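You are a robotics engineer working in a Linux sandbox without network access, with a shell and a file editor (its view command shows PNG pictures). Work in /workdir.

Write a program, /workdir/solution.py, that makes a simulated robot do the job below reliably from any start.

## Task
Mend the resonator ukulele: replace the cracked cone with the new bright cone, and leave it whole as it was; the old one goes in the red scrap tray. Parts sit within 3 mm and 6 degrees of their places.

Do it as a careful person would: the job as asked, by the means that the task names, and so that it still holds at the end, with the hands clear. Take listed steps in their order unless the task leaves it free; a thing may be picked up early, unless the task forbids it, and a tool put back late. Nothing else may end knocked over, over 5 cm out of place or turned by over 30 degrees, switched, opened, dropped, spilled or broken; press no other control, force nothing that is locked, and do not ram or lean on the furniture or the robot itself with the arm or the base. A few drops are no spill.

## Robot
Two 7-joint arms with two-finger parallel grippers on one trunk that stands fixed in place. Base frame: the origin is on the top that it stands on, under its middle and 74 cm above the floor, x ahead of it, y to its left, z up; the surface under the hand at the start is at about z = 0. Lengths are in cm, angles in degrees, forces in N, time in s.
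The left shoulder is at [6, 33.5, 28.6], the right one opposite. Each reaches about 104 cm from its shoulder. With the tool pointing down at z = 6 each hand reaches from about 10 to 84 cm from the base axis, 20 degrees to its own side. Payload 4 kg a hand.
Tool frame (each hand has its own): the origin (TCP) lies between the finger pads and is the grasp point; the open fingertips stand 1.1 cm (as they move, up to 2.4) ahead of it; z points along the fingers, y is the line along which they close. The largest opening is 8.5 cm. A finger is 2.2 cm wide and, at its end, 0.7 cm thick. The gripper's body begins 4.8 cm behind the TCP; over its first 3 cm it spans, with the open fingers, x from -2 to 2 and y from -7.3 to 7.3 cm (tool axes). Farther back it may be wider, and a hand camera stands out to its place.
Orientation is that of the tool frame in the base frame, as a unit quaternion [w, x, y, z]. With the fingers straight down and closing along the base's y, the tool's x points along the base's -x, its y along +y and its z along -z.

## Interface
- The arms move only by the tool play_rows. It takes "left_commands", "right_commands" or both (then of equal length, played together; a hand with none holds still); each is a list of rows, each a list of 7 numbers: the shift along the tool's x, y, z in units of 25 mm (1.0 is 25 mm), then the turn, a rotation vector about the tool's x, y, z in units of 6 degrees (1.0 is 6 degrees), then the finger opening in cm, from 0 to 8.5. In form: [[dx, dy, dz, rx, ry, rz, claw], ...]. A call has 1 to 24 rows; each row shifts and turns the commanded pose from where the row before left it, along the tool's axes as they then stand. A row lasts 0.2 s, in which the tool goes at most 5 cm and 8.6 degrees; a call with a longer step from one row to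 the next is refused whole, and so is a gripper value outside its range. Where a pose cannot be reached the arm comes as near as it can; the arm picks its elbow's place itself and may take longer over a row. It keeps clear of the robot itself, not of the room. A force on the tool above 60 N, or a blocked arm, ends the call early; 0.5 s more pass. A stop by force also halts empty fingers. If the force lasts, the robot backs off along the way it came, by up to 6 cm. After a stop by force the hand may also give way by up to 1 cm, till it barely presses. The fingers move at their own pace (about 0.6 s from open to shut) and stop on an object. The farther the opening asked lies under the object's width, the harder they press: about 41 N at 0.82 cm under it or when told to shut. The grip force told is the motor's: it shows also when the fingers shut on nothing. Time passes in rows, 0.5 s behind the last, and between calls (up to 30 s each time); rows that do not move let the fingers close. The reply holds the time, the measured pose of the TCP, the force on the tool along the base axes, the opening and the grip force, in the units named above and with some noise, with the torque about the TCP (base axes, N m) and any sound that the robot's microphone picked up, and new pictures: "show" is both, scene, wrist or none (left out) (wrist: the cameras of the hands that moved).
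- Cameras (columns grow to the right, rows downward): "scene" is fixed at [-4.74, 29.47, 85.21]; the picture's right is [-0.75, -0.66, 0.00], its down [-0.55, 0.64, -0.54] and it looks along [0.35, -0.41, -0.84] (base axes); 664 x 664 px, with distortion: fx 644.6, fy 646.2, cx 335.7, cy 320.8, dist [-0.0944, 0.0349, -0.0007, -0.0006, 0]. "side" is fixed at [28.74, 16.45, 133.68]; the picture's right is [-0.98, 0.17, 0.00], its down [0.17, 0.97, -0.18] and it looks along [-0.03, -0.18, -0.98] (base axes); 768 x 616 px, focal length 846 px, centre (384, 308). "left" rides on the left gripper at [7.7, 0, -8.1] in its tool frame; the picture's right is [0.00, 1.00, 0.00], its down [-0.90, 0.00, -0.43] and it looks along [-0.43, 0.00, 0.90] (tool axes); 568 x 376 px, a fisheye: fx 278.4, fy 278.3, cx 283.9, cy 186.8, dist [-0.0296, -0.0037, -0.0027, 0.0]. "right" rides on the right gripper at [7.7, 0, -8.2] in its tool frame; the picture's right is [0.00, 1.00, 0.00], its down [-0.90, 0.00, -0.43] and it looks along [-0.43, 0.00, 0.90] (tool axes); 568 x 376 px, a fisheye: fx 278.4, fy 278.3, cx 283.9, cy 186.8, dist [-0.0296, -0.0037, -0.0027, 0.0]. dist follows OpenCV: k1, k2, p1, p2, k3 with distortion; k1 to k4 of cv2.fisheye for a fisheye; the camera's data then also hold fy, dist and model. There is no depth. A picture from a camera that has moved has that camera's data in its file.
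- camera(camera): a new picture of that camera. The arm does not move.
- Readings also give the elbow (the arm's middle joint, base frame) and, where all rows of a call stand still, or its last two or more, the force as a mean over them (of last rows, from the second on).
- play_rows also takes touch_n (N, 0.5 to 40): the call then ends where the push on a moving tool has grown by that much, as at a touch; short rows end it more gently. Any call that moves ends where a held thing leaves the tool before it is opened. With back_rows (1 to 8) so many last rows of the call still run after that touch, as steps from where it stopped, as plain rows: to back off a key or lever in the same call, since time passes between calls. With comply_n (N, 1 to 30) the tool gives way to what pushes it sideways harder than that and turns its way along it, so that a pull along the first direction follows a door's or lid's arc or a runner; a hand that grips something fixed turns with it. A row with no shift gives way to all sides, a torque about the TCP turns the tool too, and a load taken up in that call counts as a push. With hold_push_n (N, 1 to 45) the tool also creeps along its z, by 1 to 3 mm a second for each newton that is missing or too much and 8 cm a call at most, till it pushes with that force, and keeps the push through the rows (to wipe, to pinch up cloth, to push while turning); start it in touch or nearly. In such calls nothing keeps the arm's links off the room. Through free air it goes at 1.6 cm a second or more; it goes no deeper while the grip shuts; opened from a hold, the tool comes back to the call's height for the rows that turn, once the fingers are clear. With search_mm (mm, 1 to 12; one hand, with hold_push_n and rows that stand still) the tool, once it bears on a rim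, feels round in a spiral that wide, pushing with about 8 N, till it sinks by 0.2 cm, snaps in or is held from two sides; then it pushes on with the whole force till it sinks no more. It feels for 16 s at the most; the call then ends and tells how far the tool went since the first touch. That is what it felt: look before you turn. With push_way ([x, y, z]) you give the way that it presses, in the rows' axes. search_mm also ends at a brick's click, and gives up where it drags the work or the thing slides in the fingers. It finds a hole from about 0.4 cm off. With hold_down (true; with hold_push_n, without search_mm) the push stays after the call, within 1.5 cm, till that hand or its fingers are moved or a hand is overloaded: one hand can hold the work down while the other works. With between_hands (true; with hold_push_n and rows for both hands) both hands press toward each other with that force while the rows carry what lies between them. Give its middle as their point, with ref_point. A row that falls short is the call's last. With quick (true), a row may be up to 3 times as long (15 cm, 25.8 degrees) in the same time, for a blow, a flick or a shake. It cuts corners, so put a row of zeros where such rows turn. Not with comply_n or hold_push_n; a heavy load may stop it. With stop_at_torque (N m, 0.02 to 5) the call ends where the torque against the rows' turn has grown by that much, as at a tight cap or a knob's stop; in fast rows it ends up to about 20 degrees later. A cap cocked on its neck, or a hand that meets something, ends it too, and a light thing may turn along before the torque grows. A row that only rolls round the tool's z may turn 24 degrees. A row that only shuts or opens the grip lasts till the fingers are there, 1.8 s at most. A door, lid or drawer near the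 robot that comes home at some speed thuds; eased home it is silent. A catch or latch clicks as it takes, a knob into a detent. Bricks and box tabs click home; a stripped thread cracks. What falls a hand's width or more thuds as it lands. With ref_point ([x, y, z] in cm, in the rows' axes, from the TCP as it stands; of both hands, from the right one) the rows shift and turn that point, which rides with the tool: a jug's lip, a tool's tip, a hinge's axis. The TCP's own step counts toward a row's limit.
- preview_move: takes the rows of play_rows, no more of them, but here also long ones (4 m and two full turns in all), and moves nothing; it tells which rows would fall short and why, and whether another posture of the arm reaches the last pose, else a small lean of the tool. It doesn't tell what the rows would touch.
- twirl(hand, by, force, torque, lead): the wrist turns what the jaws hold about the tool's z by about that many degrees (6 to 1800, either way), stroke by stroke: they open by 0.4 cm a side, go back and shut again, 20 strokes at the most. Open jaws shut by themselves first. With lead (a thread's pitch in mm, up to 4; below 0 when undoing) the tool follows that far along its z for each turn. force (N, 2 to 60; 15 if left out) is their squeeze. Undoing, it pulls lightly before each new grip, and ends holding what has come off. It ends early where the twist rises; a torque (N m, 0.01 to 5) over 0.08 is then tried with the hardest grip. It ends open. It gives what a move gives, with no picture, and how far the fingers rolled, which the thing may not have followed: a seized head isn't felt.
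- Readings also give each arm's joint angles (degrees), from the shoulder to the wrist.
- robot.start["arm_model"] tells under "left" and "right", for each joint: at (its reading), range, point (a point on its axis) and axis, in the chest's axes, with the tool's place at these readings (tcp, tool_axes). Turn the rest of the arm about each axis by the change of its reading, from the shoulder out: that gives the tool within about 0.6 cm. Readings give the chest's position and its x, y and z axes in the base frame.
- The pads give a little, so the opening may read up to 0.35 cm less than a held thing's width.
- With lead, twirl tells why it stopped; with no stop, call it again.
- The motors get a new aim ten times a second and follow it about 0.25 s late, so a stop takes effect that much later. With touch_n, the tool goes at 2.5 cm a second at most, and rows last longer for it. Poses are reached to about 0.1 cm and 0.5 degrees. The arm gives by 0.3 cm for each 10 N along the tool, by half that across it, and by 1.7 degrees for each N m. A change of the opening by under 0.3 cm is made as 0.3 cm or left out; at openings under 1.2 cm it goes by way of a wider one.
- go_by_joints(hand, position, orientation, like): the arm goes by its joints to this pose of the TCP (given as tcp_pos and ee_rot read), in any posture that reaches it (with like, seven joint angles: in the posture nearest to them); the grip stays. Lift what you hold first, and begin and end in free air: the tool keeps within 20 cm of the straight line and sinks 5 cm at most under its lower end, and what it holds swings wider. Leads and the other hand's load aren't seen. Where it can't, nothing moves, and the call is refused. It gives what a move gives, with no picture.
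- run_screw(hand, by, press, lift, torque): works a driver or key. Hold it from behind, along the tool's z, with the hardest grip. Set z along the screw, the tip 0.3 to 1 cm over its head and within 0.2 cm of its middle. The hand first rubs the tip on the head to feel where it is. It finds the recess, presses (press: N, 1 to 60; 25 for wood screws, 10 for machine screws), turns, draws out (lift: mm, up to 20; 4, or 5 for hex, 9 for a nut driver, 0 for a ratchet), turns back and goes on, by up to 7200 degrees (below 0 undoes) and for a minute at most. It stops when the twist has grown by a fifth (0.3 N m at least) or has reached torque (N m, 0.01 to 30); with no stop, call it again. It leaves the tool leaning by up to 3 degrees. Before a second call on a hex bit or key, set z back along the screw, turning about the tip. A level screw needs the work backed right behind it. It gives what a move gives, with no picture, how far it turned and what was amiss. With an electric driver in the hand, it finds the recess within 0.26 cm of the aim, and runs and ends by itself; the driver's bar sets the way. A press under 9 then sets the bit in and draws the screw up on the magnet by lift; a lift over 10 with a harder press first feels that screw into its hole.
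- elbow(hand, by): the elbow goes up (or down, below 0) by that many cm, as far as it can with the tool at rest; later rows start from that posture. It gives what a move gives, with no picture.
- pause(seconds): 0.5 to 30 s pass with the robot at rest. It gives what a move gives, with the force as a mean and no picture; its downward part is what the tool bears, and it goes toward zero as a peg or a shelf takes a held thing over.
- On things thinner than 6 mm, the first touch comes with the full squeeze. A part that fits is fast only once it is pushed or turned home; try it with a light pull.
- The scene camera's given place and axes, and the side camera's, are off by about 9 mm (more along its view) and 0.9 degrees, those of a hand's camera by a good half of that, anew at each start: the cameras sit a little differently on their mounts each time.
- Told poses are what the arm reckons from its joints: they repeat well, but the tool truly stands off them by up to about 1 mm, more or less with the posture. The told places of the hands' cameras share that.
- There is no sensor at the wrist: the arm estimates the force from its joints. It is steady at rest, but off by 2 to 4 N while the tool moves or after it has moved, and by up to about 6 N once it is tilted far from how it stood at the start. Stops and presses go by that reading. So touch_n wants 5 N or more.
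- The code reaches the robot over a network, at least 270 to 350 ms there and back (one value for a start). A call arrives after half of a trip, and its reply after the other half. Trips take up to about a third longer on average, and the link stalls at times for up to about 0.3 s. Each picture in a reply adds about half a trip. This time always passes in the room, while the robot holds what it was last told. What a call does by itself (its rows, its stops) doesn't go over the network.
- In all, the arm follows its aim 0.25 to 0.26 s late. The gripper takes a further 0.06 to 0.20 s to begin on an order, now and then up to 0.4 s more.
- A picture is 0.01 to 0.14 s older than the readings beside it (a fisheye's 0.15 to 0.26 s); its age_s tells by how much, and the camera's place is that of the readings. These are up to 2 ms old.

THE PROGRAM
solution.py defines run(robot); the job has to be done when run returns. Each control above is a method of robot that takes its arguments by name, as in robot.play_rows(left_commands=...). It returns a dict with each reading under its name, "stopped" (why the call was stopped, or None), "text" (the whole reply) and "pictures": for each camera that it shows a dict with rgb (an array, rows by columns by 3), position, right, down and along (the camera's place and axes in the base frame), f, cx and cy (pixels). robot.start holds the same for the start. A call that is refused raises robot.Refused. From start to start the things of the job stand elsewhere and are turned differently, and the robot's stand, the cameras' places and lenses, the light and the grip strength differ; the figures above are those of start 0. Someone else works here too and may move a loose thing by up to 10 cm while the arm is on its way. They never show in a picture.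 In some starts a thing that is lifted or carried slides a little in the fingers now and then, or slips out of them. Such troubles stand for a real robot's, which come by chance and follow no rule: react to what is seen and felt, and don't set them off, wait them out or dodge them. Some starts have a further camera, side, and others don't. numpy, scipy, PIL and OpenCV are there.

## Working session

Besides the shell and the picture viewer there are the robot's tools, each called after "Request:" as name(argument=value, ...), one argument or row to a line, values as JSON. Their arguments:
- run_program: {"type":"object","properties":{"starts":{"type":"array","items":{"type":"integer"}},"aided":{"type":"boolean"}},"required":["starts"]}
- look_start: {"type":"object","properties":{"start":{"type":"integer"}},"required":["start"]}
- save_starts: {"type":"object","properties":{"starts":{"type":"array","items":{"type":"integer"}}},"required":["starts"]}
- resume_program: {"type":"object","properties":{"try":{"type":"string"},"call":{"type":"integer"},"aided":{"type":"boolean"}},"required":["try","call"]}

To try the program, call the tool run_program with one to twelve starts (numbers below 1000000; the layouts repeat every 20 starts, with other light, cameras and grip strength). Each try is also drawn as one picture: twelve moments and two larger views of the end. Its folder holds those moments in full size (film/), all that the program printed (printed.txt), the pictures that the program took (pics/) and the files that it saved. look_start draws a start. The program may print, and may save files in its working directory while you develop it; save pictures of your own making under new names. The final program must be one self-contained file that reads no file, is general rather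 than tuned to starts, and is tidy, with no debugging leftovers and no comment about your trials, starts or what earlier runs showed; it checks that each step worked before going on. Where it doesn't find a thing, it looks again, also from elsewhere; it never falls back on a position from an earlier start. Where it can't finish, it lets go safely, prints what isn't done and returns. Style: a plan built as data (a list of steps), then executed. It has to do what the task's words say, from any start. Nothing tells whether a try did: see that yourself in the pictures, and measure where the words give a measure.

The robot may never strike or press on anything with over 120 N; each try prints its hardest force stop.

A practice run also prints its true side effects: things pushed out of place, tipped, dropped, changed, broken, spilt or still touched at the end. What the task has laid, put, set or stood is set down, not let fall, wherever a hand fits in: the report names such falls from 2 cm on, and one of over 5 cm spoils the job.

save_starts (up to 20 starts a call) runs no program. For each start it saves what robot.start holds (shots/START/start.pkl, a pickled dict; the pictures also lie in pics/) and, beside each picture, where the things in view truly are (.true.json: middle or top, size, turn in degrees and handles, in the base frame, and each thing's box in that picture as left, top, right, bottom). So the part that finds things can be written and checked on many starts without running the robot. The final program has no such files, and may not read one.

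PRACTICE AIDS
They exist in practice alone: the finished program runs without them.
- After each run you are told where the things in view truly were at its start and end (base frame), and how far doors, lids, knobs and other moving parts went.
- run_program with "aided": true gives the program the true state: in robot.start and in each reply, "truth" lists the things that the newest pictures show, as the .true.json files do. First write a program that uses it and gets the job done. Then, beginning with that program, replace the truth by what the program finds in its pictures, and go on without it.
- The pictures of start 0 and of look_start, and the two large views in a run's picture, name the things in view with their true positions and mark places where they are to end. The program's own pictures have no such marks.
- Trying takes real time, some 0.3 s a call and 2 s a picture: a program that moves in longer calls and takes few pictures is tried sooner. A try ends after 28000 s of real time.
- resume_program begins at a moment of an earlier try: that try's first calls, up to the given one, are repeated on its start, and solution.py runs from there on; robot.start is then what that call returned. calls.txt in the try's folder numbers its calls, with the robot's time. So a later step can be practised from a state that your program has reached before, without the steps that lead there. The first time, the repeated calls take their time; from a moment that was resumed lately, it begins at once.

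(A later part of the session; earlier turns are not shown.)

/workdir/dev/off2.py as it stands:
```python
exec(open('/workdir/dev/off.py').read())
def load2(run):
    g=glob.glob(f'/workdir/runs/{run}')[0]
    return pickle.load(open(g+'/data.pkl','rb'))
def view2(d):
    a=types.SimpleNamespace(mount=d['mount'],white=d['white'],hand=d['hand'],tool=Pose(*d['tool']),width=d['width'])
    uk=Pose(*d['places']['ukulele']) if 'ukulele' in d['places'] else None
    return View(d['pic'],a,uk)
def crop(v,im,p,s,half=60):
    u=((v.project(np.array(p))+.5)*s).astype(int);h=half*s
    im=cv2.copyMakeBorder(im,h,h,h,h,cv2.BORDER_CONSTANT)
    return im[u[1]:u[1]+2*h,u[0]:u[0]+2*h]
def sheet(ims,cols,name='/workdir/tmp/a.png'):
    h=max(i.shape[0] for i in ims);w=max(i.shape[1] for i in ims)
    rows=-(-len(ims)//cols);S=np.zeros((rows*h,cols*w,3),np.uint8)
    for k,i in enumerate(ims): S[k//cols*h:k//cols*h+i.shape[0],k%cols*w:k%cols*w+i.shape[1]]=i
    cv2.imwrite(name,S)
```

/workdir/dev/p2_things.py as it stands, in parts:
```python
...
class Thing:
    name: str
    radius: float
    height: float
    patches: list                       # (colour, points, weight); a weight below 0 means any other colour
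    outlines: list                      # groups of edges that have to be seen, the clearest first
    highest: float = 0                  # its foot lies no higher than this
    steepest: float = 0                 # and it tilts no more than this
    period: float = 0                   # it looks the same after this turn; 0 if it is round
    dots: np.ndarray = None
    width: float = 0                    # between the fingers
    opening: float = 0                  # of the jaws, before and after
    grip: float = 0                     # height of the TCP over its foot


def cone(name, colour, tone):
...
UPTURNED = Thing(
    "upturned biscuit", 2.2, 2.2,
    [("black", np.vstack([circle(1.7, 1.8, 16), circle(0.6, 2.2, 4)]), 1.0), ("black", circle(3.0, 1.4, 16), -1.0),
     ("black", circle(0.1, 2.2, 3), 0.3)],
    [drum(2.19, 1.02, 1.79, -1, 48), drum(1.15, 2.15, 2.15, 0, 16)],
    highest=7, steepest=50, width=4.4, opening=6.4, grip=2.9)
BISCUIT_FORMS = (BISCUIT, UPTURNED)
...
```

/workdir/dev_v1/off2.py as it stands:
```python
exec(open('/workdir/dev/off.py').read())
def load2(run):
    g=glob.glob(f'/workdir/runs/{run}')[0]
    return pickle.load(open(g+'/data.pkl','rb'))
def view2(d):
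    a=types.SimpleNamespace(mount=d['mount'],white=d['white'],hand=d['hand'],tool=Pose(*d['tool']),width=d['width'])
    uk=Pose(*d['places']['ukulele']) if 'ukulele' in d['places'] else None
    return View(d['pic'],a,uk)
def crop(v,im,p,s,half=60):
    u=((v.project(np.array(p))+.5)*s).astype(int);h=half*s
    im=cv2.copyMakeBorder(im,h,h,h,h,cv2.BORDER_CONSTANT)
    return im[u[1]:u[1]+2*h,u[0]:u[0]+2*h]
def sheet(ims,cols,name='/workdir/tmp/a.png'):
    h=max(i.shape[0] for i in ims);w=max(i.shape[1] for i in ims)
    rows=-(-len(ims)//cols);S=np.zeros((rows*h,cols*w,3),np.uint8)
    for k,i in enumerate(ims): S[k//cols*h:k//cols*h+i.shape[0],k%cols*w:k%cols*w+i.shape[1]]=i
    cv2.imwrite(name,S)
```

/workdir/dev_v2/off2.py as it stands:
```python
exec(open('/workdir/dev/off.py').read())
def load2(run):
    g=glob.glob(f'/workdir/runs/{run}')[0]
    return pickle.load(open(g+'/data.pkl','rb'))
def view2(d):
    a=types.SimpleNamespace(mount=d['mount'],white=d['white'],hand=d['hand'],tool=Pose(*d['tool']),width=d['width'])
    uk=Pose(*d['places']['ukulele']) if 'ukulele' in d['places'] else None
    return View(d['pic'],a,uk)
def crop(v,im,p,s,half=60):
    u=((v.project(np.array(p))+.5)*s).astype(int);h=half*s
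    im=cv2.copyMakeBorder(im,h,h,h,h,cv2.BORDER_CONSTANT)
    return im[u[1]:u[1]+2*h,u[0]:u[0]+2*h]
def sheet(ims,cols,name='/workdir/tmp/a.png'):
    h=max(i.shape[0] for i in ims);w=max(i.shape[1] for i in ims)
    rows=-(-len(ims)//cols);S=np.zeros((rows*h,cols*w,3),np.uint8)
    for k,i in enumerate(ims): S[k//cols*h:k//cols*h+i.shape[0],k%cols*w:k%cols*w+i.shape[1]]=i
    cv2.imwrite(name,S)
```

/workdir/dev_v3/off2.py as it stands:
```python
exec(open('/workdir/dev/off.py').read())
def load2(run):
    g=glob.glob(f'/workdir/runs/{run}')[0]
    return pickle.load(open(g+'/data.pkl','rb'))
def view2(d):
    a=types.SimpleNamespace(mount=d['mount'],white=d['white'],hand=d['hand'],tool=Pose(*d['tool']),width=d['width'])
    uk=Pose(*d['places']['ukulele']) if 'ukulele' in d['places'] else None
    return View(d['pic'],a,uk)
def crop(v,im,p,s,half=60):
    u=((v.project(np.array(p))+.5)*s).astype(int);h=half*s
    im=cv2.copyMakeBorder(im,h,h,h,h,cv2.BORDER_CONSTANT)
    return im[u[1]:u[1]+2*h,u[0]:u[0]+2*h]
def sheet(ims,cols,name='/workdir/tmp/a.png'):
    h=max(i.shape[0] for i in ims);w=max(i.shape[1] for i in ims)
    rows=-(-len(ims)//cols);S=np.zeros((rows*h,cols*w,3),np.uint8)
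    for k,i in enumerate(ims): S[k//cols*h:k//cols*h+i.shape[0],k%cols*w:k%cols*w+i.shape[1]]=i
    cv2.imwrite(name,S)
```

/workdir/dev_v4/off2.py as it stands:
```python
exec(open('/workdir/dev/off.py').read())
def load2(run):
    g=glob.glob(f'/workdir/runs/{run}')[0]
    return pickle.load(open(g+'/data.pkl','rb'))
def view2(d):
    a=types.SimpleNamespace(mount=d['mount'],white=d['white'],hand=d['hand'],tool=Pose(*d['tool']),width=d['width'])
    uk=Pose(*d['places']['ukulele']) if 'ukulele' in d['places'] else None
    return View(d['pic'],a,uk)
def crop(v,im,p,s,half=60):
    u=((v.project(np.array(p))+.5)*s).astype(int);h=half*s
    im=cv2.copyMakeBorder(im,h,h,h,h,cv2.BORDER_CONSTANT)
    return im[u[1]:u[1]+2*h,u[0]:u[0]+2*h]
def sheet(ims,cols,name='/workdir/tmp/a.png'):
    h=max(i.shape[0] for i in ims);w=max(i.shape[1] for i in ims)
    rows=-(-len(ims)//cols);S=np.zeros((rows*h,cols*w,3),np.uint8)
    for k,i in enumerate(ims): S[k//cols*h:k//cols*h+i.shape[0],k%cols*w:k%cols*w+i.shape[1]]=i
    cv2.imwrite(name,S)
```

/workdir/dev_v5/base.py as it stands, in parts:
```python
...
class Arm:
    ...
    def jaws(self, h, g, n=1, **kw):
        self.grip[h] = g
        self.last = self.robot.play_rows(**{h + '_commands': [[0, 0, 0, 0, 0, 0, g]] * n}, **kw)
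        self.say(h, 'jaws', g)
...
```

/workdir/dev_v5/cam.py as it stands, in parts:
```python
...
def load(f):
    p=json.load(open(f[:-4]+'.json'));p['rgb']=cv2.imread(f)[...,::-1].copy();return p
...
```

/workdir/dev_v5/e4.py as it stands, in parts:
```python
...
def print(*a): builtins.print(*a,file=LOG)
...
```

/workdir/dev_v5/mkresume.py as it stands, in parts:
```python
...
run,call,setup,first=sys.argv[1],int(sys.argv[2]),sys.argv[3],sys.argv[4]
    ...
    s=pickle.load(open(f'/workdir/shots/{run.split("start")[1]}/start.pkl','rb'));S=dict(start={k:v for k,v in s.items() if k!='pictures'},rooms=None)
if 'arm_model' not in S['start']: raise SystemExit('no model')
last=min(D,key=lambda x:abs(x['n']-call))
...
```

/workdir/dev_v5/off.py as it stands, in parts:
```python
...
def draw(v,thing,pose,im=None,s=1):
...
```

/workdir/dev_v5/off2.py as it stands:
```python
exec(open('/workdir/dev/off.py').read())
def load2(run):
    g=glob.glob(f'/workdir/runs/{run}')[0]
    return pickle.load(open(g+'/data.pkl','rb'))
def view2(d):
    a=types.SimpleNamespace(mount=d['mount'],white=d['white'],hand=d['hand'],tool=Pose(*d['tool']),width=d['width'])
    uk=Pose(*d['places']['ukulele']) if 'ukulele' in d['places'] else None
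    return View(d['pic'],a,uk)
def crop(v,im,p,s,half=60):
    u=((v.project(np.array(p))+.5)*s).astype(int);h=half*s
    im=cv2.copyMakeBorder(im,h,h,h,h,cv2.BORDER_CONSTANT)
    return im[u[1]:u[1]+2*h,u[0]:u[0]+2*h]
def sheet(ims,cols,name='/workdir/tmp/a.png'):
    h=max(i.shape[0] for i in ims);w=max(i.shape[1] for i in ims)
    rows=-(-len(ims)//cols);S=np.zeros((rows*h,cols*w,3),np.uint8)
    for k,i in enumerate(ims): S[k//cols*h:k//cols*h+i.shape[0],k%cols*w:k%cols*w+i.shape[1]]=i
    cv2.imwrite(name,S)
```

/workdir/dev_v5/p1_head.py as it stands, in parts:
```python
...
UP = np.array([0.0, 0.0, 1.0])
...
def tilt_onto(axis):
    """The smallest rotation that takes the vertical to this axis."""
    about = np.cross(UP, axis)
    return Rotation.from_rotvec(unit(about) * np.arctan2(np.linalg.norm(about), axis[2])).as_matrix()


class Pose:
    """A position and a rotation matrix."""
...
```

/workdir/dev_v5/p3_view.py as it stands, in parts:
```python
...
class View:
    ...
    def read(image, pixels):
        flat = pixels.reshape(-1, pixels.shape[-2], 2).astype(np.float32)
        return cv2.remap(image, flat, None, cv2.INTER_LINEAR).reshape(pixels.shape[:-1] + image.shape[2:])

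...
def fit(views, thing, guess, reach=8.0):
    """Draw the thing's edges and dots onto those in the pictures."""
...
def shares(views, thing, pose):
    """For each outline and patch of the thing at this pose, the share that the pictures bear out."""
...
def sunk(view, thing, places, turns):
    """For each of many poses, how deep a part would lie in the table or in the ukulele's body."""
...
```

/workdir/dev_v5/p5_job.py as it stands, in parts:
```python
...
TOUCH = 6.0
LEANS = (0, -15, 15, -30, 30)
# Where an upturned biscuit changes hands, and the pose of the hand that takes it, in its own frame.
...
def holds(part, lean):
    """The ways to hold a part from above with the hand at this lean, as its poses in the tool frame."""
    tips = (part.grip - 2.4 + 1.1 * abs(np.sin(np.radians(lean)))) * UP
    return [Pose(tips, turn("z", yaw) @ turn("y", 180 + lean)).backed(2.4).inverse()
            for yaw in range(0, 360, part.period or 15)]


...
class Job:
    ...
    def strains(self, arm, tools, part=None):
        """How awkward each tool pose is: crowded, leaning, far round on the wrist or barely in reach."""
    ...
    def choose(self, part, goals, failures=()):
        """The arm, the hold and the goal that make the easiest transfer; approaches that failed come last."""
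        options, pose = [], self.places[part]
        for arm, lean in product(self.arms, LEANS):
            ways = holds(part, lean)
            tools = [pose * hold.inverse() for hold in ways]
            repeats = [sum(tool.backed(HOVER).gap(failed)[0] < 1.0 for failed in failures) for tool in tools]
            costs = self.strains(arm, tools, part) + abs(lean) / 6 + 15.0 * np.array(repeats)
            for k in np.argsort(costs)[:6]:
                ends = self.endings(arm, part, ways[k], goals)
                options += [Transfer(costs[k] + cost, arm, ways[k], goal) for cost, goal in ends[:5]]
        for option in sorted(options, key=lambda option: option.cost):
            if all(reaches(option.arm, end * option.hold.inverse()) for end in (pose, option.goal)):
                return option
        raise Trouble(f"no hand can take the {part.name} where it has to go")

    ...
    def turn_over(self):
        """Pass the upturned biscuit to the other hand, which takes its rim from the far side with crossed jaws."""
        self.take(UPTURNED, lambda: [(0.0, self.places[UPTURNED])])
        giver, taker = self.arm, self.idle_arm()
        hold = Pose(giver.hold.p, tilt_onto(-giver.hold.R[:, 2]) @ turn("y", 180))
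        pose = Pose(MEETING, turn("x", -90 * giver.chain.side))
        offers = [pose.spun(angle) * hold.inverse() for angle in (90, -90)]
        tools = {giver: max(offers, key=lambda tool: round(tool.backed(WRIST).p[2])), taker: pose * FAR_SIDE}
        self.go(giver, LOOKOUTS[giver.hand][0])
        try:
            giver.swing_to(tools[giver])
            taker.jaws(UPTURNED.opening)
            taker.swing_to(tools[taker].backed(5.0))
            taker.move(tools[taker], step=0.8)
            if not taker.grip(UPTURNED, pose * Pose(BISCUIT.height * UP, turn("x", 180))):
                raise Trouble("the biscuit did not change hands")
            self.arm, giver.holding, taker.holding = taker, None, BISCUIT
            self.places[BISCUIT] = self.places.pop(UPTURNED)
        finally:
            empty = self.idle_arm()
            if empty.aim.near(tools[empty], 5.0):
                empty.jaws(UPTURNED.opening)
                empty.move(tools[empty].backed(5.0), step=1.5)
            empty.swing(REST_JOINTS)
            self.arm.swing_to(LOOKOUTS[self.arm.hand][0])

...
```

```bash
cd /workdir && grep -E 'RESULT|REC|GRIP|choose|force|find biscuit|TURN_OVER|SEARCH' runs/038_start200/log.txt | sed -E 's/ +/ /g' | cut -c1-175 | head -120
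```

```text
[ 1 130.5] choose left cost 0.0 yaw -0 lean 0 -> [39.81 -4.56 6.1 ] tilt 0.0 yaw -0.1 0.0s
[ 8 145.0] find biscuit [0, 1] [39.67 -4.5 6.16] tilt 0.0 yaw -0.4 [0.85 0.75 1. 1. 1. ] err [-0.03 0. 0.06] true tilt 0 yaw 0 0.2s
[ 10 148.6] find biscuit [2] [39.69 -4.48 6.07] tilt 0.0 yaw -0.4 [0.98 0.79 0.88 0.95 1. ] err [-0.01 0.02 -0.03] true tilt 0 yaw 0 0.1s
[ 10 148.6] find biscuit [0, 1, 2] [39.67 -4.49 6.12] tilt 0.0 yaw -0.4 [0.9 0.76 0.97 0.99 1. ] err [-0.03 0.01 0.02] true tilt 0 yaw 0 0.1s
[ 19 161.9] RESULT 4.0 7.6 0.8 205 -> [5.6 0.2 5.4] r 5.6 tilt 21
[ 19 161.9] choose left cost 0.1 yaw -0 lean 0 -> [39.81 -4.56 6.1 ] tilt 0.0 yaw -0.1 0.0s
[ 25 171.0] find biscuit [4, 5] [35.07 -6.9 4.48] tilt 21.9 yaw -10.3 [0.87 0.64 0.99 0.94 1. ] err [-0.07 -0.03 0.1 ] true tilt 21 yaw -8 0.8s
[ 25 171.0] choose left cost 3.1 yaw -8 lean 0 -> [39.81 -4.56 6.1 ] tilt 0.0 yaw -0.1 0.0s
[ 30 179.8] find biscuit [6, 7] [34.88 -6.91 4.58] tilt 19.7 yaw -10.5 [0.84 0.81 0.97 0.91 1. ] err [-0.23 -0.03 0.22] true tilt 21 yaw -8 0.2s
[ 32 183.3] find biscuit [8] [34.97 -6.94 4.48] tilt 20.3 yaw -10.5 [0.93 0.79 0.85 0.8 1. ] err [-0.15 -0.05 0.11] true tilt 21 yaw -8 0.1s
[ 32 183.3] find biscuit [6, 7, 8] [34.93 -6.92 4.52] tilt 20.0 yaw -10.5 [0.88 0.82 0.94 0.88 1. ] err [-0.18 -0.04 0.16] true tilt 21 yaw -8 0.1s
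[ 35 188.1] GRIP FAILED width 0.0 tcp in part [ 0.01 -0.03 4.57] force [0.7, 0.3, 0.7]
[ 37 191.3] choose left cost 5.9 yaw -9 lean 15 -> [39.81 -4.56 6.1 ] tilt 0.0 yaw -0.1 0.0s
[ 42 198.5] find biscuit [9, 10] [35.02 -6.93 4.47] tilt 21.8 yaw -10.5 [0.89 0.61 0.98 0.93 1. ] err [-0.12 -0.05 0.09] true tilt 21 yaw -8 0.2s
[ 44 202.2] find biscuit [11] [35.03 -6.89 4.38] tilt 21.1 yaw -10.3 [0.97 0.82 0.81 0.8 1. ] err [-0.09 -0.02 0. ] true tilt 21 yaw -8 0.1s
[ 44 202.2] find biscuit [9, 10, 11] [34.98 -6.95 4.49] tilt 20.9 yaw -10.5 [0.91 0.67 0.94 0.89 1. ] err [-0.15 -0.06 0.12] true tilt 21 yaw -8 0.1s
[ 53 216.9] RESULT 5.5 7.6 0.8 250 -> [5.6 0.1 6.1] r 5.6 tilt 16
[ 53 216.9] choose left cost 0.1 yaw -0 lean 0 -> [39.81 -4.56 6.1 ] tilt 0.0 yaw -0.1 0.0s
[ 59 226.3] find biscuit [13, 14] [ 37.85 -10.22 5.23] tilt 16.1 yaw -2.3 [0.86 0.62 1. 0.96 1. ] err [-0.06 -0.03 0.18] true tilt 16 yaw -2 0.2s
[ 59 226.3] choose left cost 1.7 yaw -2 lean 0 -> [39.81 -4.56 6.1 ] tilt 0.0 yaw -0.1 0.0s
[ 64 234.2] find biscuit [15, 16] [ 37.85 -10.18 5.2 ] tilt 15.2 yaw -2.3 [0.86 0.57 1. 0.96 1. ] err [-0.06 -0. 0.16] true tilt 16 yaw -2 0.2s
[ 66 237.8] find biscuit [17] [ 37.83 -10.19 5.2 ] tilt 16.2 yaw -2.4 [0.98 0.7 0.93 0.95 1. ] err [-0.08 0.01 0.15] true tilt 16 yaw -2 0.1s
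[ 66 237.8] find biscuit [15, 16, 17] [ 37.86 -10.2 5.16] tilt 15.7 yaw -2.3 [0.9 0.58 0.98 0.96 1. ] err [-0.06 -0.01 0.12] true tilt 16 yaw -2 0.1s
[ 75 251.6] RESULT 3.0 7.6 0.8 90 -> [5.7 0.5 5.4] r 5.7 tilt 21
[ 75 251.6] choose left cost 0.1 yaw -0 lean 0 -> [39.81 -4.56 6.1 ] tilt 0.0 yaw -0.1 0.0s
[ 81 260.6] find biscuit [19, 20] [39.41 0.68 4.5 ] tilt 23.2 yaw 6.5 [0.96 0.55 0.9 0.92 1. ] err [0. 0. 0.12] true tilt 21 yaw 7 0.9s
[ 81 260.6] choose left cost 5.1 yaw -174 lean 0 -> [39.81 -4.56 6.1 ] tilt 0.0 yaw 179.9 0.0s
[ 87 278.2] find biscuit [21, 22] [39.47 0.82 4.59] tilt 21.7 yaw 7.5 [0.84 0.82 0.93 0.92 0.99] err [0.07 0.12 0.21] true tilt 21 yaw 7 0.2s
[ 89 281.8] find biscuit [23] [39.42 0.72 4.41] tilt 22.3 yaw 7.1 [0.98 0.77 0.91 0.88 1. ] err [0.03 0.03 0.03] true tilt 21 yaw 7 0.1s
[ 89 281.8] find biscuit [21, 22, 23] [39.47 0.82 4.56] tilt 21.5 yaw 7.3 [0.89 0.8 0.92 0.91 1. ] err [0.07 0.11 0.18] true tilt 21 yaw 7 0.1s
[ 98 295.9] RESULT 6.5 7.6 0.8 90 -> [5.7 0.7 5.3] r 5.7 tilt 137
[ 98 295.9] choose left cost 0.3 yaw -0 lean 0 -> [39.81 -4.56 6.1 ] tilt 0.0 yaw -0.1 0.0s
[105 313.7] find biscuit [25, 26] None 1.5s
[105 313.7] SEARCH biscuit
[111 324.8] find biscuit [27, 28] None 1.7s
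[115 332.6] find biscuit [29, 30] None 1.1s
[120 343.7] find biscuit [31, 32] None 1.2s
[124 352.3] find biscuit [33, 34] None 1.1s
[129 365.5] find biscuit [35, 36] None 1.3s
[135 380.2] find biscuit [37, 38] None 1.3s
[139 389.0] find biscuit [39, 40] None 1.0s
[149 410.7] find biscuit [41, 42] None 1.4s
[153 419.6] find biscuit [43, 44] None 1.1s
[153 419.6] REC setback the biscuit has tumbled over
[153 419.6] TURN_OVER
[153 419.6] choose right cost 10.1 yaw -92 lean 30 -> [38.97 0.49 4.44] tilt 39.2 yaw -0.1 0.0s
[165 443.3] GRIP FAILED width 0.0 tcp in part [ 0.02 -1.32 3.34] force [-3.2, 8.4, 23.1]
[167 447.4] choose right cost 16.0 yaw -113 lean 30 -> [38.99 0.21 4.52] tilt 48.2 yaw -0.1 0.1s
[177 463.3] GRIP FAILED width 0.0 tcp in part [-1.06 -1.81 4.84] force [0.7, -1.2, -1.2]
[179 466.9] choose right cost 13.5 yaw -101 lean 30 -> [39.01 0.16 4.43] tilt 44.8 yaw -0.1 0.1s
[189 482.6] GRIP FAILED width 0.0 tcp in part [-0.44 -1.75 4.17] force [-1.6, 2.4, 6.3]
[191 487.0] choose right cost 16.2 yaw -80 lean 30 -> [39.37 0.29 4.47] tilt 46.7 yaw -0.1 0.1s
[201 503.5] GRIP FAILED width 0.0 tcp in part [ 0.55 -1.83 4.28] force [-0.5, 1.8, 6.3]
[203 507.5] choose right cost 17.3 yaw -90 lean 15 -> [39.57 0.24 4.41] tilt 47.8 yaw -0.1 0.1s
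[213 524.3] GRIP FAILED width 0.0 tcp in part [ 0.01 -0.99 4.6 ] force [1.5, -0.8, 1.7]
[215 528.0] choose right cost 17.9 yaw -112 lean 30 -> [39.63 0.33 4.5 ] tilt 48.9 yaw -0.1 0.1s
[225 543.6] GRIP FAILED width 0.0 tcp in part [-1.12 -1.98 4.97] force [0.3, -0.7, -0.9]
[227 547.2] choose right cost 18.9 yaw -67 lean 30 -> [40.41 0.67 4.43] tilt 46.2 yaw -0.1 0.1s
[237 564.4] GRIP FAILED width 0.0 tcp in part [ 1.26 -1.95 4.97] force [0.9, 0.7, -0.6]
[239 568.0] REC setback the upturned biscuit could not be gripped
[239 568.0] TURN_OVER
[239 568.0] choose right cost 15.4 yaw -89 lean 30 -> [40.33 0.49 4.4 ] tilt 51.9 yaw -0.1 0.0s
[247 582.0] choose right cost 19.9 yaw -97 lean 30 -> [40.35 0.4 4.6 ] tilt 59.3 yaw -0.1 0.1s
[255 596.4] choose right cost 20.8 yaw -82 lean 30 -> [40.31 0.31 4.6 ] tilt 59.0 yaw -0.1 0.1s
[265 613.8] GRIP FAILED width 0.0 tcp in part [ 0.57 -1.98 4.48] force [-1.5, 1.8, 4.2]
[267 617.9] choose right cost 14.8 yaw -90 lean 30 -> [40.33 0.38 4.34] tilt 51.0 yaw -0.1 0.1s
[275 631.7] choose right cost 20.2 yaw -82 lean 30 -> [40.44 0.47 4.57] tilt 57.6 yaw -0.1 0.1s
[285 648.3] GRIP FAILED width 0.0 tcp in part [ 0.58 -1.85 4.43] force [-1.3, 0.7, 3.2]
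[287 652.1] choose right cost 14.1 yaw -90 lean 30 -> [40.43 0.52 4.36] tilt 48.6 yaw -0.1 0.1s
[297 668.7] GRIP FAILED width 0.0 tcp in part [ 0.06 -1.61 3.85] force [0.5, 1.6, 9.2]
[299 672.9] choose right cost 17.1 yaw -99 lean 30 -> [40.44 0.55 4.43] tilt 51.1 yaw -0.1 0.1s
[304 680.0] REC setback the upturned biscuit could not be gripped
[305 682.0] TURN_OVER
[305 682.0] choose right cost 9.2 yaw -91 lean 30 -> [41.34 0.69 4.09] tilt 31.5 yaw -0.1 0.0s
[315 697.8] GRIP FAILED width 0.0 tcp in part [ 0. -1.7 4.08] force [0.2, 2.1, 6.7]
[317 701.9] choose right cost 14.0 yaw -104 lean 30 -> [41.2 0.64 4.46] tilt 46.3 yaw -0.1 0.1s
[327 717.7] GRIP FAILED width 0.0 tcp in part [-0.41 -1.66 3.98] force [-0.9, 0.5, 7.8]
[329 722.0] choose right cost 14.3 yaw -93 lean 30 -> [41.29 0.59 4.52] tilt 49.2 yaw -0.1 0.1s
[339 738.3] GRIP FAILED width 0.0 tcp in part [ 0.03 -1.8 4.19] force [-2.1, 3.4, 10.1]
[341 742.4] choose right cost 11.1 yaw -106 lean 30 -> [41.79 0.65 4.24] tilt 36.8 yaw -0.1 0.1s
[351 759.1] text play_rows ['stopped in row 1 (right hand): the force on the tool passed its limit at 60 N (the readings are from after the'] [42.35 2.15 8.36]
[351 759.1] GRIP FAILED width 0.0 tcp in part [-0.32 -1.37 3.4 ] force [-0.6, -1.1, -1.4]
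[353 762.5] choose right cost 19.5 yaw -104 lean 15 -> [42.17 0.41 4.44] tilt 46.4 yaw -0.1 0.1s
[358 769.3] SEARCH upturned biscuit
[364 782.3] find biscuit [100, 101] None 1.5s
[368 790.6] find biscuit [102, 103] None 1.0s
[373 801.6] find biscuit [104, 105] None 1.3s
[378 812.3] find biscuit [106, 107] None 1.3s
[382 821.1] find biscuit [108, 109] None 1.4s
[387 833.0] find biscuit [110, 111] None 1.6s
[391 842.9] find biscuit [112, 113] None 1.2s
[391 842.9] choose right cost 12.3 yaw 33 lean 30 -> [43.99 -1.01 4.46] tilt 32.0 yaw -0.1 0.1s
[397 855.0] SEARCH upturned biscuit
[403 866.5] find biscuit [116, 117] None 0.7s
[407 873.9] find biscuit [118, 119] None 1.0s
[412 885.0] find biscuit [120, 121] None 1.5s
[417 896.1] find biscuit [122, 123] None 1.6s
[421 905.2] find biscuit [124, 125] None 1.4s
[426 917.1] find biscuit [126, 127] None 1.6s
[430 927.0] find biscuit [128, 129] None 1.6s
[442 951.8] find biscuit [130, 131] None 1.6s
[446 961.8] find biscuit [132, 133] None 1.4s
[451 975.4] find biscuit [134, 135] None 1.1s
[457 989.9] find biscuit [136, 137] None 1.5s
[457 989.9] REC setback the upturned biscuit is nowhere to be seen
[457 989.9] TURN_OVER
[457 989.9] choose left cost 9.7 yaw 46 lean 30 -> [43.99 -1.01 4.46] tilt 32.0 yaw -0.1 0.1s
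[463 1004.1] SEARCH upturned biscuit
[469 1015.0] find biscuit [140, 141] None 1.6s
[473 1022.6] find biscuit [142, 143] None 1.3s
[478 1034.2] find biscuit [144, 145] None 1.6s
[482 1044.2] find biscuit [146, 147] None 1.6s
[487 1057.9] find biscuit [148, 149] None 1.3s
[493 1072.7] find biscuit [150, 151] None 1.6s
[503 1095.4] find biscuit [152, 153] None 1.5s
[508 1106.7] find biscuit [154, 155] None 1.6s
[512 1116.0] find biscuit [156, 157] None 1.2s
[517 1127.6] find biscuit [158, 159] None 1.7s
[521 1137.7] find biscuit [160, 161] None 1.2s
[521 1137.7] REC setback the upturned biscuit is nowhere to be seen
```

```bash
cd /workdir && grep -n 'upturned' runs/038_start200/log.txt | sed -E 's/ +/ /g' | cut -c1-200 | sed -n 1,22p; cat > tmp/b3.py <<'E'
exec(open('/workdir/dev/off2.py').read())
ims=[]
D=load2('038_start200')
for k in (24,25,26,28,44,48,49,50,52):
        v=view2(D[k]);t=D[k]['truth']['bridge biscuit']
        s=3;im=cv2.resize(D[k]['pic']['rgb'][...,::-1],None,fx=s,fy=s,interpolation=cv2.INTER_CUBIC)
        im=np.clip(255*(im/255.)**0.7,0,255).astype(np.uint8)
        ims.append(crop(v,im,t['centre'],s,70));print(k,D[k]['n'],t['centre'],t['tilt'],t['yaw'])
sheet(ims,3)
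E
python3 tmp/b3.py
```

```text
50:[111 324.8] find upturned biscuit* [27, 28] [39. 0.37 4.39] tilt 41.1 yaw -0.1 [0.79 0.84 0.93 0.94 1. ] err [ 0.01 -0.02 -0.08] true tilt 137 yaw 149 0.5s
52:[115 332.6] find upturned biscuit* [29, 30] None 1.0s
54:[120 343.7] find upturned biscuit* [31, 32] [38.92 0.52 4.43] tilt 34.2 yaw -0.1 [0.98 0.61 0.82 0.92 1. ] err [-0.05 0.03 0.04] true tilt 137 yaw 149 0.5s
56:[124 352.3] find upturned biscuit* [33, 34] None 1.0s
58:[129 365.5] find upturned biscuit* [35, 36] None 0.9s
60:[135 380.2] find upturned biscuit* [37, 38] [38.91 0.29 4.57] tilt 40.1 yaw -0.1 [0.74 0.56 0.84 0.9 1. ] err [-0.1 -0.11 0.12] true tilt 137 yaw 149 0.8s
62:[139 389.0] find upturned biscuit* [39, 40] None 0.9s
64:[149 410.7] find upturned biscuit* [41, 42] [39.05 0.62 4.87] tilt 32.5 yaw -0.1 [0.55 0.5 0.73 0.92 1. ] err [-0.15 0.11 0.49] true tilt 137 yaw 149 0.9s
66:[153 419.6] find upturned biscuit* [43, 44] [38.97 0.49 4.44] tilt 39.2 yaw -0.1 [0.65 0.93 0.98 0.94 1. ] err [-0.02 0.07 -0. ] true tilt 137 yaw 149 0.0s
72:[153 419.6] TAKE upturned biscuit
74:[160 434.7] find upturned biscuit* [45, 46] [39.04 0.18 4.46] tilt 47.9 yaw -0.1 [0.9 0.53 0.96 0.91 1. ] err [-0.02 -0.1 -0.1 ] true tilt 137 yaw 149 0.1s
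75:[162 438.3] find upturned biscuit* [47] [39.2 0.25 4.43] tilt 43.4 yaw -0.1 [0.86 0.45 0.94 0.91 1. ] err [ 0.05 -0.1 -0.08] true tilt 137 yaw 149 0.1s
76:[162 438.3] find upturned biscuit* [45, 46, 47] [38.99 0.21 4.52] tilt 48.2 yaw -0.1 [0.87 0.49 0.95 0.92 1. ] err [-0.01 -0.08 -0.05] true tilt 137 yaw 149 0.0s
79:[172 454.6] find upturned biscuit* [48, 49] [38.98 0.14 4.44] tilt 45.7 yaw -0.1 [0.9 0.52 0.96 0.91 1. ] err [ 0.1 -0.17 -0.09] true tilt 137 yaw 142 0.1s
80:[174 458.2] find upturned biscuit* [50] [38.98 0.11 4.28] tilt 40.5 yaw -0.1 [0.81 0.38 0.95 0.91 1. ] err [ 0.11 -0.28 -0.18] true tilt 137 yaw 142 0.6s
81:[174 458.2] find upturned biscuit* [48, 49, 50] [39.01 0.16 4.43] tilt 44.8 yaw -0.1 [0.89 0.49 0.96 0.91 1. ] err [ 0.11 -0.16 -0.09] true tilt 137 yaw 142 0.1s
84:[184 474.1] find upturned biscuit* [51, 52] [39.36 0.32 4.47] tilt 46.4 yaw -0.1 [0.91 0.47 0.95 0.91 1. ] err [ 0.09 -0.09 -0.07] true tilt 136 yaw 150 0.1s
85:[186 477.6] find upturned biscuit* [53] [39.45 0.16 4.42] tilt 47.6 yaw -0.1 [0.89 0.63 0.94 0.91 1. ] err [ 0.11 -0.23 -0.14] true tilt 136 yaw 150 0.0s
86:[186 477.6] find upturned biscuit* [51, 52, 53] [39.37 0.29 4.47] tilt 46.7 yaw -0.1 [0.93 0.57 0.95 0.91 1. ] err [ 0.09 -0.11 -0.08] true tilt 136 yaw 150 0.0s
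89:[196 494.6] find upturned biscuit* [54, 55] [39.54 0.24 4.43] tilt 48.1 yaw -0.1 [0.88 0.52 0.95 0.91 1. ] err [ 0.04 -0.14 -0.14] true tilt 136 yaw 149 0.1s
90:[198 498.1] find upturned biscuit* [56] [39.56 0.27 4.31] tilt 43.4 yaw -0.1 [0.82 0.56 0.94 0.88 1. ] err [ 0.06 -0.17 -0.19] true tilt 136 yaw 149 0.0s
91:[198 498.1] find upturned biscuit* [54, 55, 56] [39.57 0.24 4.41] tilt 47.8 yaw -0.1 [0.88 0.51 0.95 0.9 1. ] err [ 0.05 -0.15 -0.15] true tilt 136 yaw 149 0.0s
24 98 [39.1, 1.1, 5.3] 137 59.0
25 103 [39.1, 1.1, 5.3] 137 59.0
26 105 [39.1, 1.1, 5.3] 137 59.0
28 111 [39.1, 1.1, 5.3] 137 59.0
44 153 [39.1, 1.1, 5.3] 137 59.0
48 170 [38.9, 1.1, 5.3] 137 52.0
49 172 [38.9, 1.1, 5.3] 137 52.0
50 174 [38.9, 1.1, 5.3] 137 52.0
52 184 [39.3, 1.2, 5.3] 136 60.0
```

View /workdir/tmp/a.png

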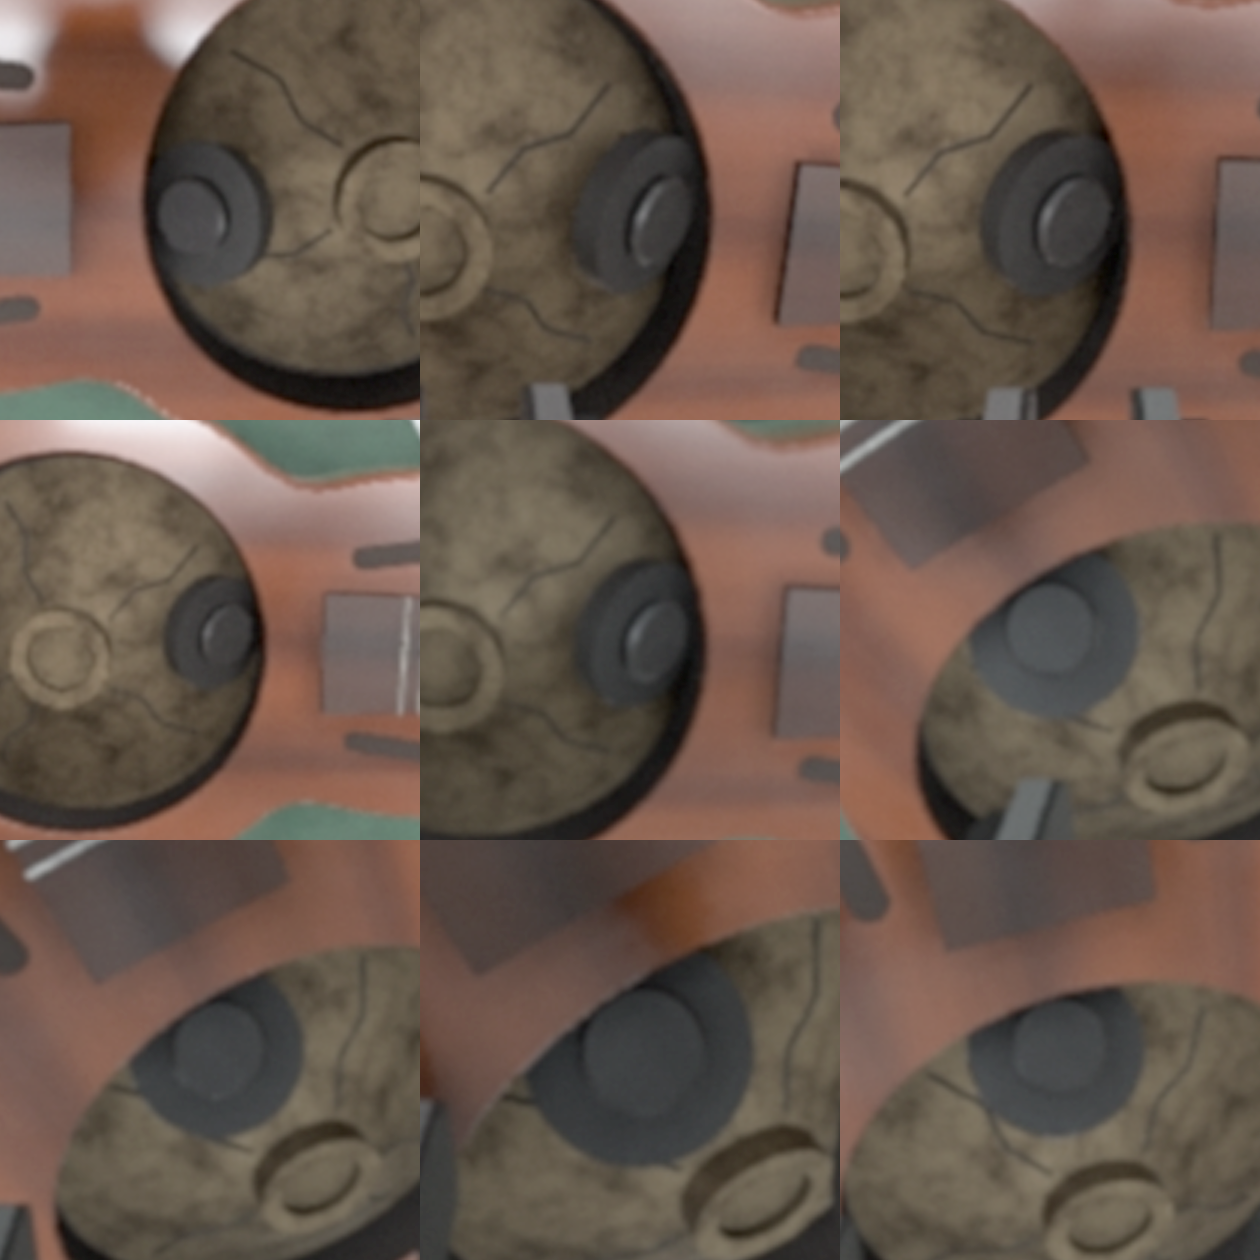

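```bash
cd /workdir && python3 - <<'E'
def sub(p,*pairs):
    s=open(p).read()
    for a,b in pairs:
        assert s.count(a)==1,(a,s.count(a))
        s=s.replace(a,b)
    open(p,'w').write(s)
sub('dev/p2_things.py',
 ("    grip: float = 0                     # height of the TCP over its foot\n",
  "    grip: float = 0                     # height of the TCP over its foot\n    by_rim: bool = False                # a rim is held equally well at any lean of the hand\n"),
 ("highest=7, steepest=50, width=4.4, opening=6.4, grip=2.9)","highest=7, steepest=50, width=4.4, opening=5.6, grip=2.9, by_rim=True)"))
sub('dev/p5_job.py',
 ("LEANS = (0, -15, 15, -30, 30)","LEANS = (0, -15, 15, -30, 30, -45, 45)"),
 ("    tips = (part.grip - 2.4 + 1.1 * abs(np.sin(np.radians(lean)))) * UP\n",
  "    tips = (part.grip - 2.4 + (0.0 if part.by_rim else 1.1 * abs(np.sin(np.radians(lean))))) * UP\n"),
 ("costs = self.strains(arm, tools, part) + abs(lean) / 6 + 15.0 * np.array(repeats)",
  "costs = self.strains(arm, tools, part) + (0.0 if part.by_rim else abs(lean) / 6) + 15.0 * np.array(repeats)"),
 ("            taker.jaws(UPTURNED.opening)\n","            taker.jaws(UPTURNED.width + 2.0)\n"),
 ("                empty.jaws(UPTURNED.opening)\n","                empty.jaws(UPTURNED.width + 2.0)\n"))
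E
sed -n '/def free_hand/,/def turn_over/p' dev/p5_job.py
python3 dev/mkresume.py 038_start200 98 "job.bench.latched=False; P[BISCUIT]=level(39.5,1.5,5.3,0)" 4:5
```

```text
    def free_hand(self):
        """Set down what is still held, close by if there is room, and back off."""
        arm = self.arm
        if arm and arm.holding:
            try:
                goals = self.endings(arm, arm.holding, arm.hold, self.parking(arm.holding))
                self.put(next(goal for _, goal in goals if reaches(arm, goal * arm.hold.inverse())))
            except (Trouble, StopIteration):
                if arm.holding:
                    arm.move(arm.aim.at_height(2.0), step=0.3, touch=TOUCH)
                    self.release()
        if arm and arm.aim.p[2] < 16.0:
            arm.move(arm.aim.at_height(16.0), step=1.5)

    def turn_over(self):
1570 ../solution.py
```

```bash
cd /workdir && sed -n '60,72p;160,166p' runs/038_start200/calls.txt | cut -c1-150; wc -l runs/038_start200/calls.txt
```

```text
60 120.4 s play_rows
61 123.0 s play_rows
62 124.0 s play_rows
63 125.4 s play_rows
64 127.4 s play_rows
65 127.7 s camera
66 129.1 s pause
67 130.5 s play_rows
68 136.3 s play_rows
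69 138.7 s play_rows
70 140.1 s play_rows
71 142.3 s play_rows
72 142.6 s camera
160 290.8 s play_rows
161 292.8 s play_rows
162 294.3 s play_rows
163 295.9 s play_rows
164 296.2 s camera
165 302.0 s play_rows
166 307.2 s play_rows
587 runs/038_start200/calls.txt
```

Request:
resume_program(
  try="038_start200",
  call=164,
  aided=true,
)

```text
start 200: the program ran to its end; ended at 589 s after 146 calls; force stops 0; side effects: none; picture: runs/039_start200/film.png
truly, at the start (base frame, cm): bright cone middle [27.3, 16.5, 1.6], turned -90.0 degrees; bridge biscuit middle [39.8, -4.5, 7.2], turned -90.0 degrees; cover plate middle [39.8, -4.5, 7.4], turned -90.0 degrees; cracked cone middle [39.8, -4.5, 5.0], turned -90.0 degrees; red scrap tray top [31.3, -28.0, 0.4], turned 90.0 degrees; red scrap tray middle [31.3, -28.0, 1.0], turned -90.0 degrees; resonator ukulele middle [39.8, 14.5, 3.5], turned -90.0 degrees; ukulele leaflet middle [62.6, 2.9, 13.3], turned -91.0 degrees
truly, at the end (base frame, cm): bright cone middle [27.3, 16.5, 1.6], turned -90.0 degrees; bridge biscuit middle [39.1, 1.1, 5.3], turned 59.0 degrees; cover plate middle [58.1, 40.0, 2.0], turned -60.0 degrees; cracked cone middle [39.9, -4.5, 5.0], turned -90.0 degrees; red scrap tray top [31.3, -28.0, 0.4], turned 90.0 degrees; resonator ukulele middle [39.8, 14.5, 3.5], turned -90.0 degrees; ukulele leaflet middle [62.6, 2.9, 13.3], turned -91.0 degrees; red scrap tray middle [31.3, -28.0, 1.0], turned -90.0 degrees
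setback (lift off the biscuit): the left hand cannot reach [34. 18. 33.]
setback (lift off the biscuit): the biscuit has tumbled over
setback (recover from the setback): the left hand cannot reach [34. 18. 33.]
setback (recover from the setback): the left hand cannot reach [34. 18. 33.]
setback (recover from the setback): the left hand cannot reach [34. 18. 33.]
setback (recover from the setback): the left hand cannot reach [34. 18. 33.]
```

```bash
cd /workdir && d=$(ls -d runs/* | tail -1); echo $d; sed -E 's/ +/ /g' $d/log.txt | cut -c1-185 | head -70
```

```text
runs/039_start200
[ 0 0.0] SET_ASIDE biscuit
[ 0 0.0] TAKE biscuit
[ 0 0.0] choose left cost 0.4 yaw -0 lean 0 -> [39.83 8.94 6.5 ] tilt 0.0 yaw 15.0 0.1s
[ 7 315.0] find biscuit [0, 1] None 1.7s
[ 7 315.0] SEARCH biscuit
[ 13 326.3] find biscuit [2, 3] None 1.4s
[ 13 326.3] find upturned biscuit* [2, 3] [39.01 0.43 4.48] tilt 38.5 yaw -0.0 [0.73 0.93 0.92 0.95 1. ] err [0.01 0.01 0.04] true tilt 137 yaw 149 0.5s
[ 17 334.0] find biscuit [4, 5] None 1.1s
[ 17 334.0] find upturned biscuit* [4, 5] None 0.9s
[ 17 334.0] !! search the left hand cannot reach [34. 18. 33.]
[ 17 334.0] !! take the left hand cannot reach [34. 18. 33.]
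[ 17 334.0] !! set_aside the left hand cannot reach [34. 18. 33.]
[ 17 334.0] PRINT setback (lift off the biscuit): the left hand cannot reach [34. 18. 33.]
[ 17 334.0] FREE_HAND
[ 17 334.0] PRINT done: recover from the setback
[ 17 334.0] SET_ASIDE biscuit
[ 17 334.0] TAKE biscuit
[ 17 334.0] choose left cost 0.4 yaw -0 lean 0 -> [39.83 8.94 6.5 ] tilt 0.0 yaw 15.0 0.0s
[ 23 344.7] find biscuit [6, 7] None 1.5s
[ 23 344.7] SEARCH biscuit
[ 29 356.1] find biscuit [8, 9] None 1.6s
[ 29 356.1] find upturned biscuit* [8, 9] [39.04 0.4 4.38] tilt 39.7 yaw 0.0 [0.7 0.87 0.93 0.94 1. ] err [ 0.02 -0.01 -0.07] true tilt 137 yaw 149 0.5s
[ 33 363.9] find biscuit [10, 11] None 1.1s
[ 33 363.9] find upturned biscuit* [10, 11] [39.04 0.48 4.29] tilt 37.6 yaw 0.0 [0.53 0.87 0.97 0.9 1. ] err [ 0.01 0.05 -0.14] true tilt 137 yaw 149 0.0s
[ 33 363.9] !! search the biscuit has tumbled over
[ 33 363.9] !! take the biscuit has tumbled over
[ 33 363.9] !! set_aside the biscuit has tumbled over
[ 33 363.9] PRINT setback (lift off the biscuit): the biscuit has tumbled over
[ 33 363.9] FREE_HAND
[ 33 363.9] TURN_OVER
[ 33 363.9] TAKE upturned biscuit
[ 33 363.9] choose left cost 5.1 yaw 89 lean 45 -> [39.04 0.48 4.29] tilt 37.6 yaw 0.0 0.1s
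[ 39 375.7] find upturned biscuit* [12, 13] None 0.9s
[ 39 375.7] SEARCH upturned biscuit
[ 45 387.9] find biscuit [14, 15] None 1.5s
[ 45 387.9] find upturned biscuit* [14, 15] [38.96 0.38 4.5 ] tilt 40.1 yaw 0.0 [0.67 0.87 0.96 0.92 1. ] err [-0.03 -0.02 0.04] true tilt 137 yaw 149 0.0s
[ 49 395.0] find biscuit [16, 17] None 1.1s
[ 49 395.0] find upturned biscuit* [16, 17] None 0.9s
[ 49 395.0] !! search the left hand cannot reach [34. 18. 33.]
[ 49 395.0] !! take the left hand cannot reach [34. 18. 33.]
[ 49 395.0] !! turn_over the left hand cannot reach [34. 18. 33.]
[ 49 395.0] PRINT setback (recover from the setback): the left hand cannot reach [34. 18. 33.]
[ 49 395.0] FREE_HAND
[ 49 395.0] TURN_OVER
[ 49 395.0] TAKE upturned biscuit
[ 49 395.0] choose left cost 5.1 yaw 89 lean 45 -> [39.04 0.48 4.29] tilt 37.6 yaw 0.0 0.1s
[ 55 407.5] find upturned biscuit* [18, 19] None 1.0s
[ 55 407.5] SEARCH upturned biscuit
[ 61 419.7] find biscuit [20, 21] None 1.2s
[ 61 419.7] find upturned biscuit* [20, 21] [39.05 0.39 4.39] tilt 39.4 yaw 0.0 [0.64 0.84 0.95 0.94 1. ] err [ 0.02 -0.01 -0.06] true tilt 137 yaw 149 0.0s
[ 65 426.5] find biscuit [22, 23] None 1.1s
[ 65 426.5] find upturned biscuit* [22, 23] None 0.9s
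[ 65 426.5] !! search the left hand cannot reach [34. 18. 33.]
[ 65 426.5] !! take the left hand cannot reach [34. 18. 33.]
[ 65 426.5] !! turn_over the left hand cannot reach [34. 18. 33.]
[ 65 426.5] PRINT setback (recover from the setback): the left hand cannot reach [34. 18. 33.]
[ 65 426.5] FREE_HAND
[ 65 426.5] TURN_OVER
[ 65 426.5] TAKE upturned biscuit
[ 65 426.5] choose left cost 5.1 yaw 89 lean 45 -> [39.04 0.48 4.29] tilt 37.6 yaw 0.0 0.1s
[ 71 439.2] find upturned biscuit* [24, 25] None 1.1s
[ 71 439.2] SEARCH upturned biscuit
[ 77 451.5] find biscuit [26, 27] None 1.5s
[ 77 451.5] find upturned biscuit* [26, 27] [39.04 0.42 4.3 ] tilt 39.4 yaw 0.0 [0.7 0.87 0.96 0.93 1. ] err [ 0.04 0.01 -0.15] true tilt 137 yaw 149 0.0s
[ 81 458.7] find biscuit [28, 29] None 1.2s
[ 81 458.7] find upturned biscuit* [28, 29] [39.02 0.46 4.25] tilt 38.0 yaw 0.0 [0.52 0.87 0.98 0.91 1. ] err [-0. 0.03 -0.18] true tilt 137 yaw 149 0.0s
[ 81 458.7] choose left cost 5.2 yaw 89 lean 45 -> [39.02 0.46 4.25] tilt 38.0 yaw 0.0 0.1s
[ 87 470.6] find upturned biscuit* [30, 31] None 1.1s
[ 87 470.6] SEARCH upturned biscuit
[ 93 482.8] find biscuit [32, 33] None 1.8s
```

```bash
cd /workdir && python3 - <<'E'
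p='dev/mkresume.py';s=open(p).read()
s=s.replace("if 'arm_model' not in S['start']","import glob\nfor g in sorted(glob.glob('/workdir/runs/*_start'+run.split('start')[1]+'/state.pkl')):\n    o=pickle.load(open(g,'rb'))['start']\n    if o['t']==0: S['start']=o\nassert S['start']['t']==0\nif 'arm_model' not in S['start']")
open(p,'w').write(s)
E
cat > tmp/b4.py <<'E'
exec(open('/workdir/dev/off2.py').read())
D=load2('039_start200');ims=[]
g=Pose([39.02,.35,4.42],tilt_onto(np.array([.03,np.sin(.75),np.cos(.75)])))
for k in (2,4,10,12,16,18):
    vs=[view2(D[k]),view2(D[k+1])];p=fit(vs,UPTURNED,g)
    print(k,p.p,round(p.tilt),shares(vs,UPTURNED,p),shares(vs,UPTURNED,g),sunk(vs[1],UPTURNED,p.p[None],p.R[None]))
    if k in (4,12,16):
      for v in vs:
        im=cv2.resize(np.clip(255*(v.raw/255)**.7,0,255).astype(np.uint8)[...,::-1],None,fx=3,fy=3,interpolation=cv2.INTER_CUBIC)
        ims.append(crop(v,draw(v,UPTURNED,p,im,3),p.p+UP,3,60))
sheet(ims,3)
E
python3 tmp/b4.py
```

```text
2 [38.99  0.38  4.55] 40 [0.7  0.93 0.93 0.93 1.  ] [0.48 0.5  0.94 0.92 1.  ] [-0.43]
4 [38.97  0.45  4.3 ] 38 [0.45 0.84 0.97 0.89 1.  ] [0.37 0.59 0.99 0.86 1.  ] [-0.23]
10 [39.05  0.48  4.3 ] 38 [0.51 0.9  0.97 0.9  1.  ] [0.41 0.56 1.   0.84 1.  ] [-0.23]
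12 [38.95  0.41  4.42] 39 [0.27 0.9  0.99 0.5  1.  ] [0.14 0.5  0.99 0.35 1.  ] [-0.33]
16 [39.04  0.46  4.34] 38 [0.49 0.93 0.98 0.89 1.  ] [0.36 0.56 1.   0.85 1.  ] [-0.26]
18 [38.97  0.44  4.36] 39 [0.29 0.93 1.   0.48 1.  ] [0.14 0.56 1.   0.36 1.  ] [-0.27]
```

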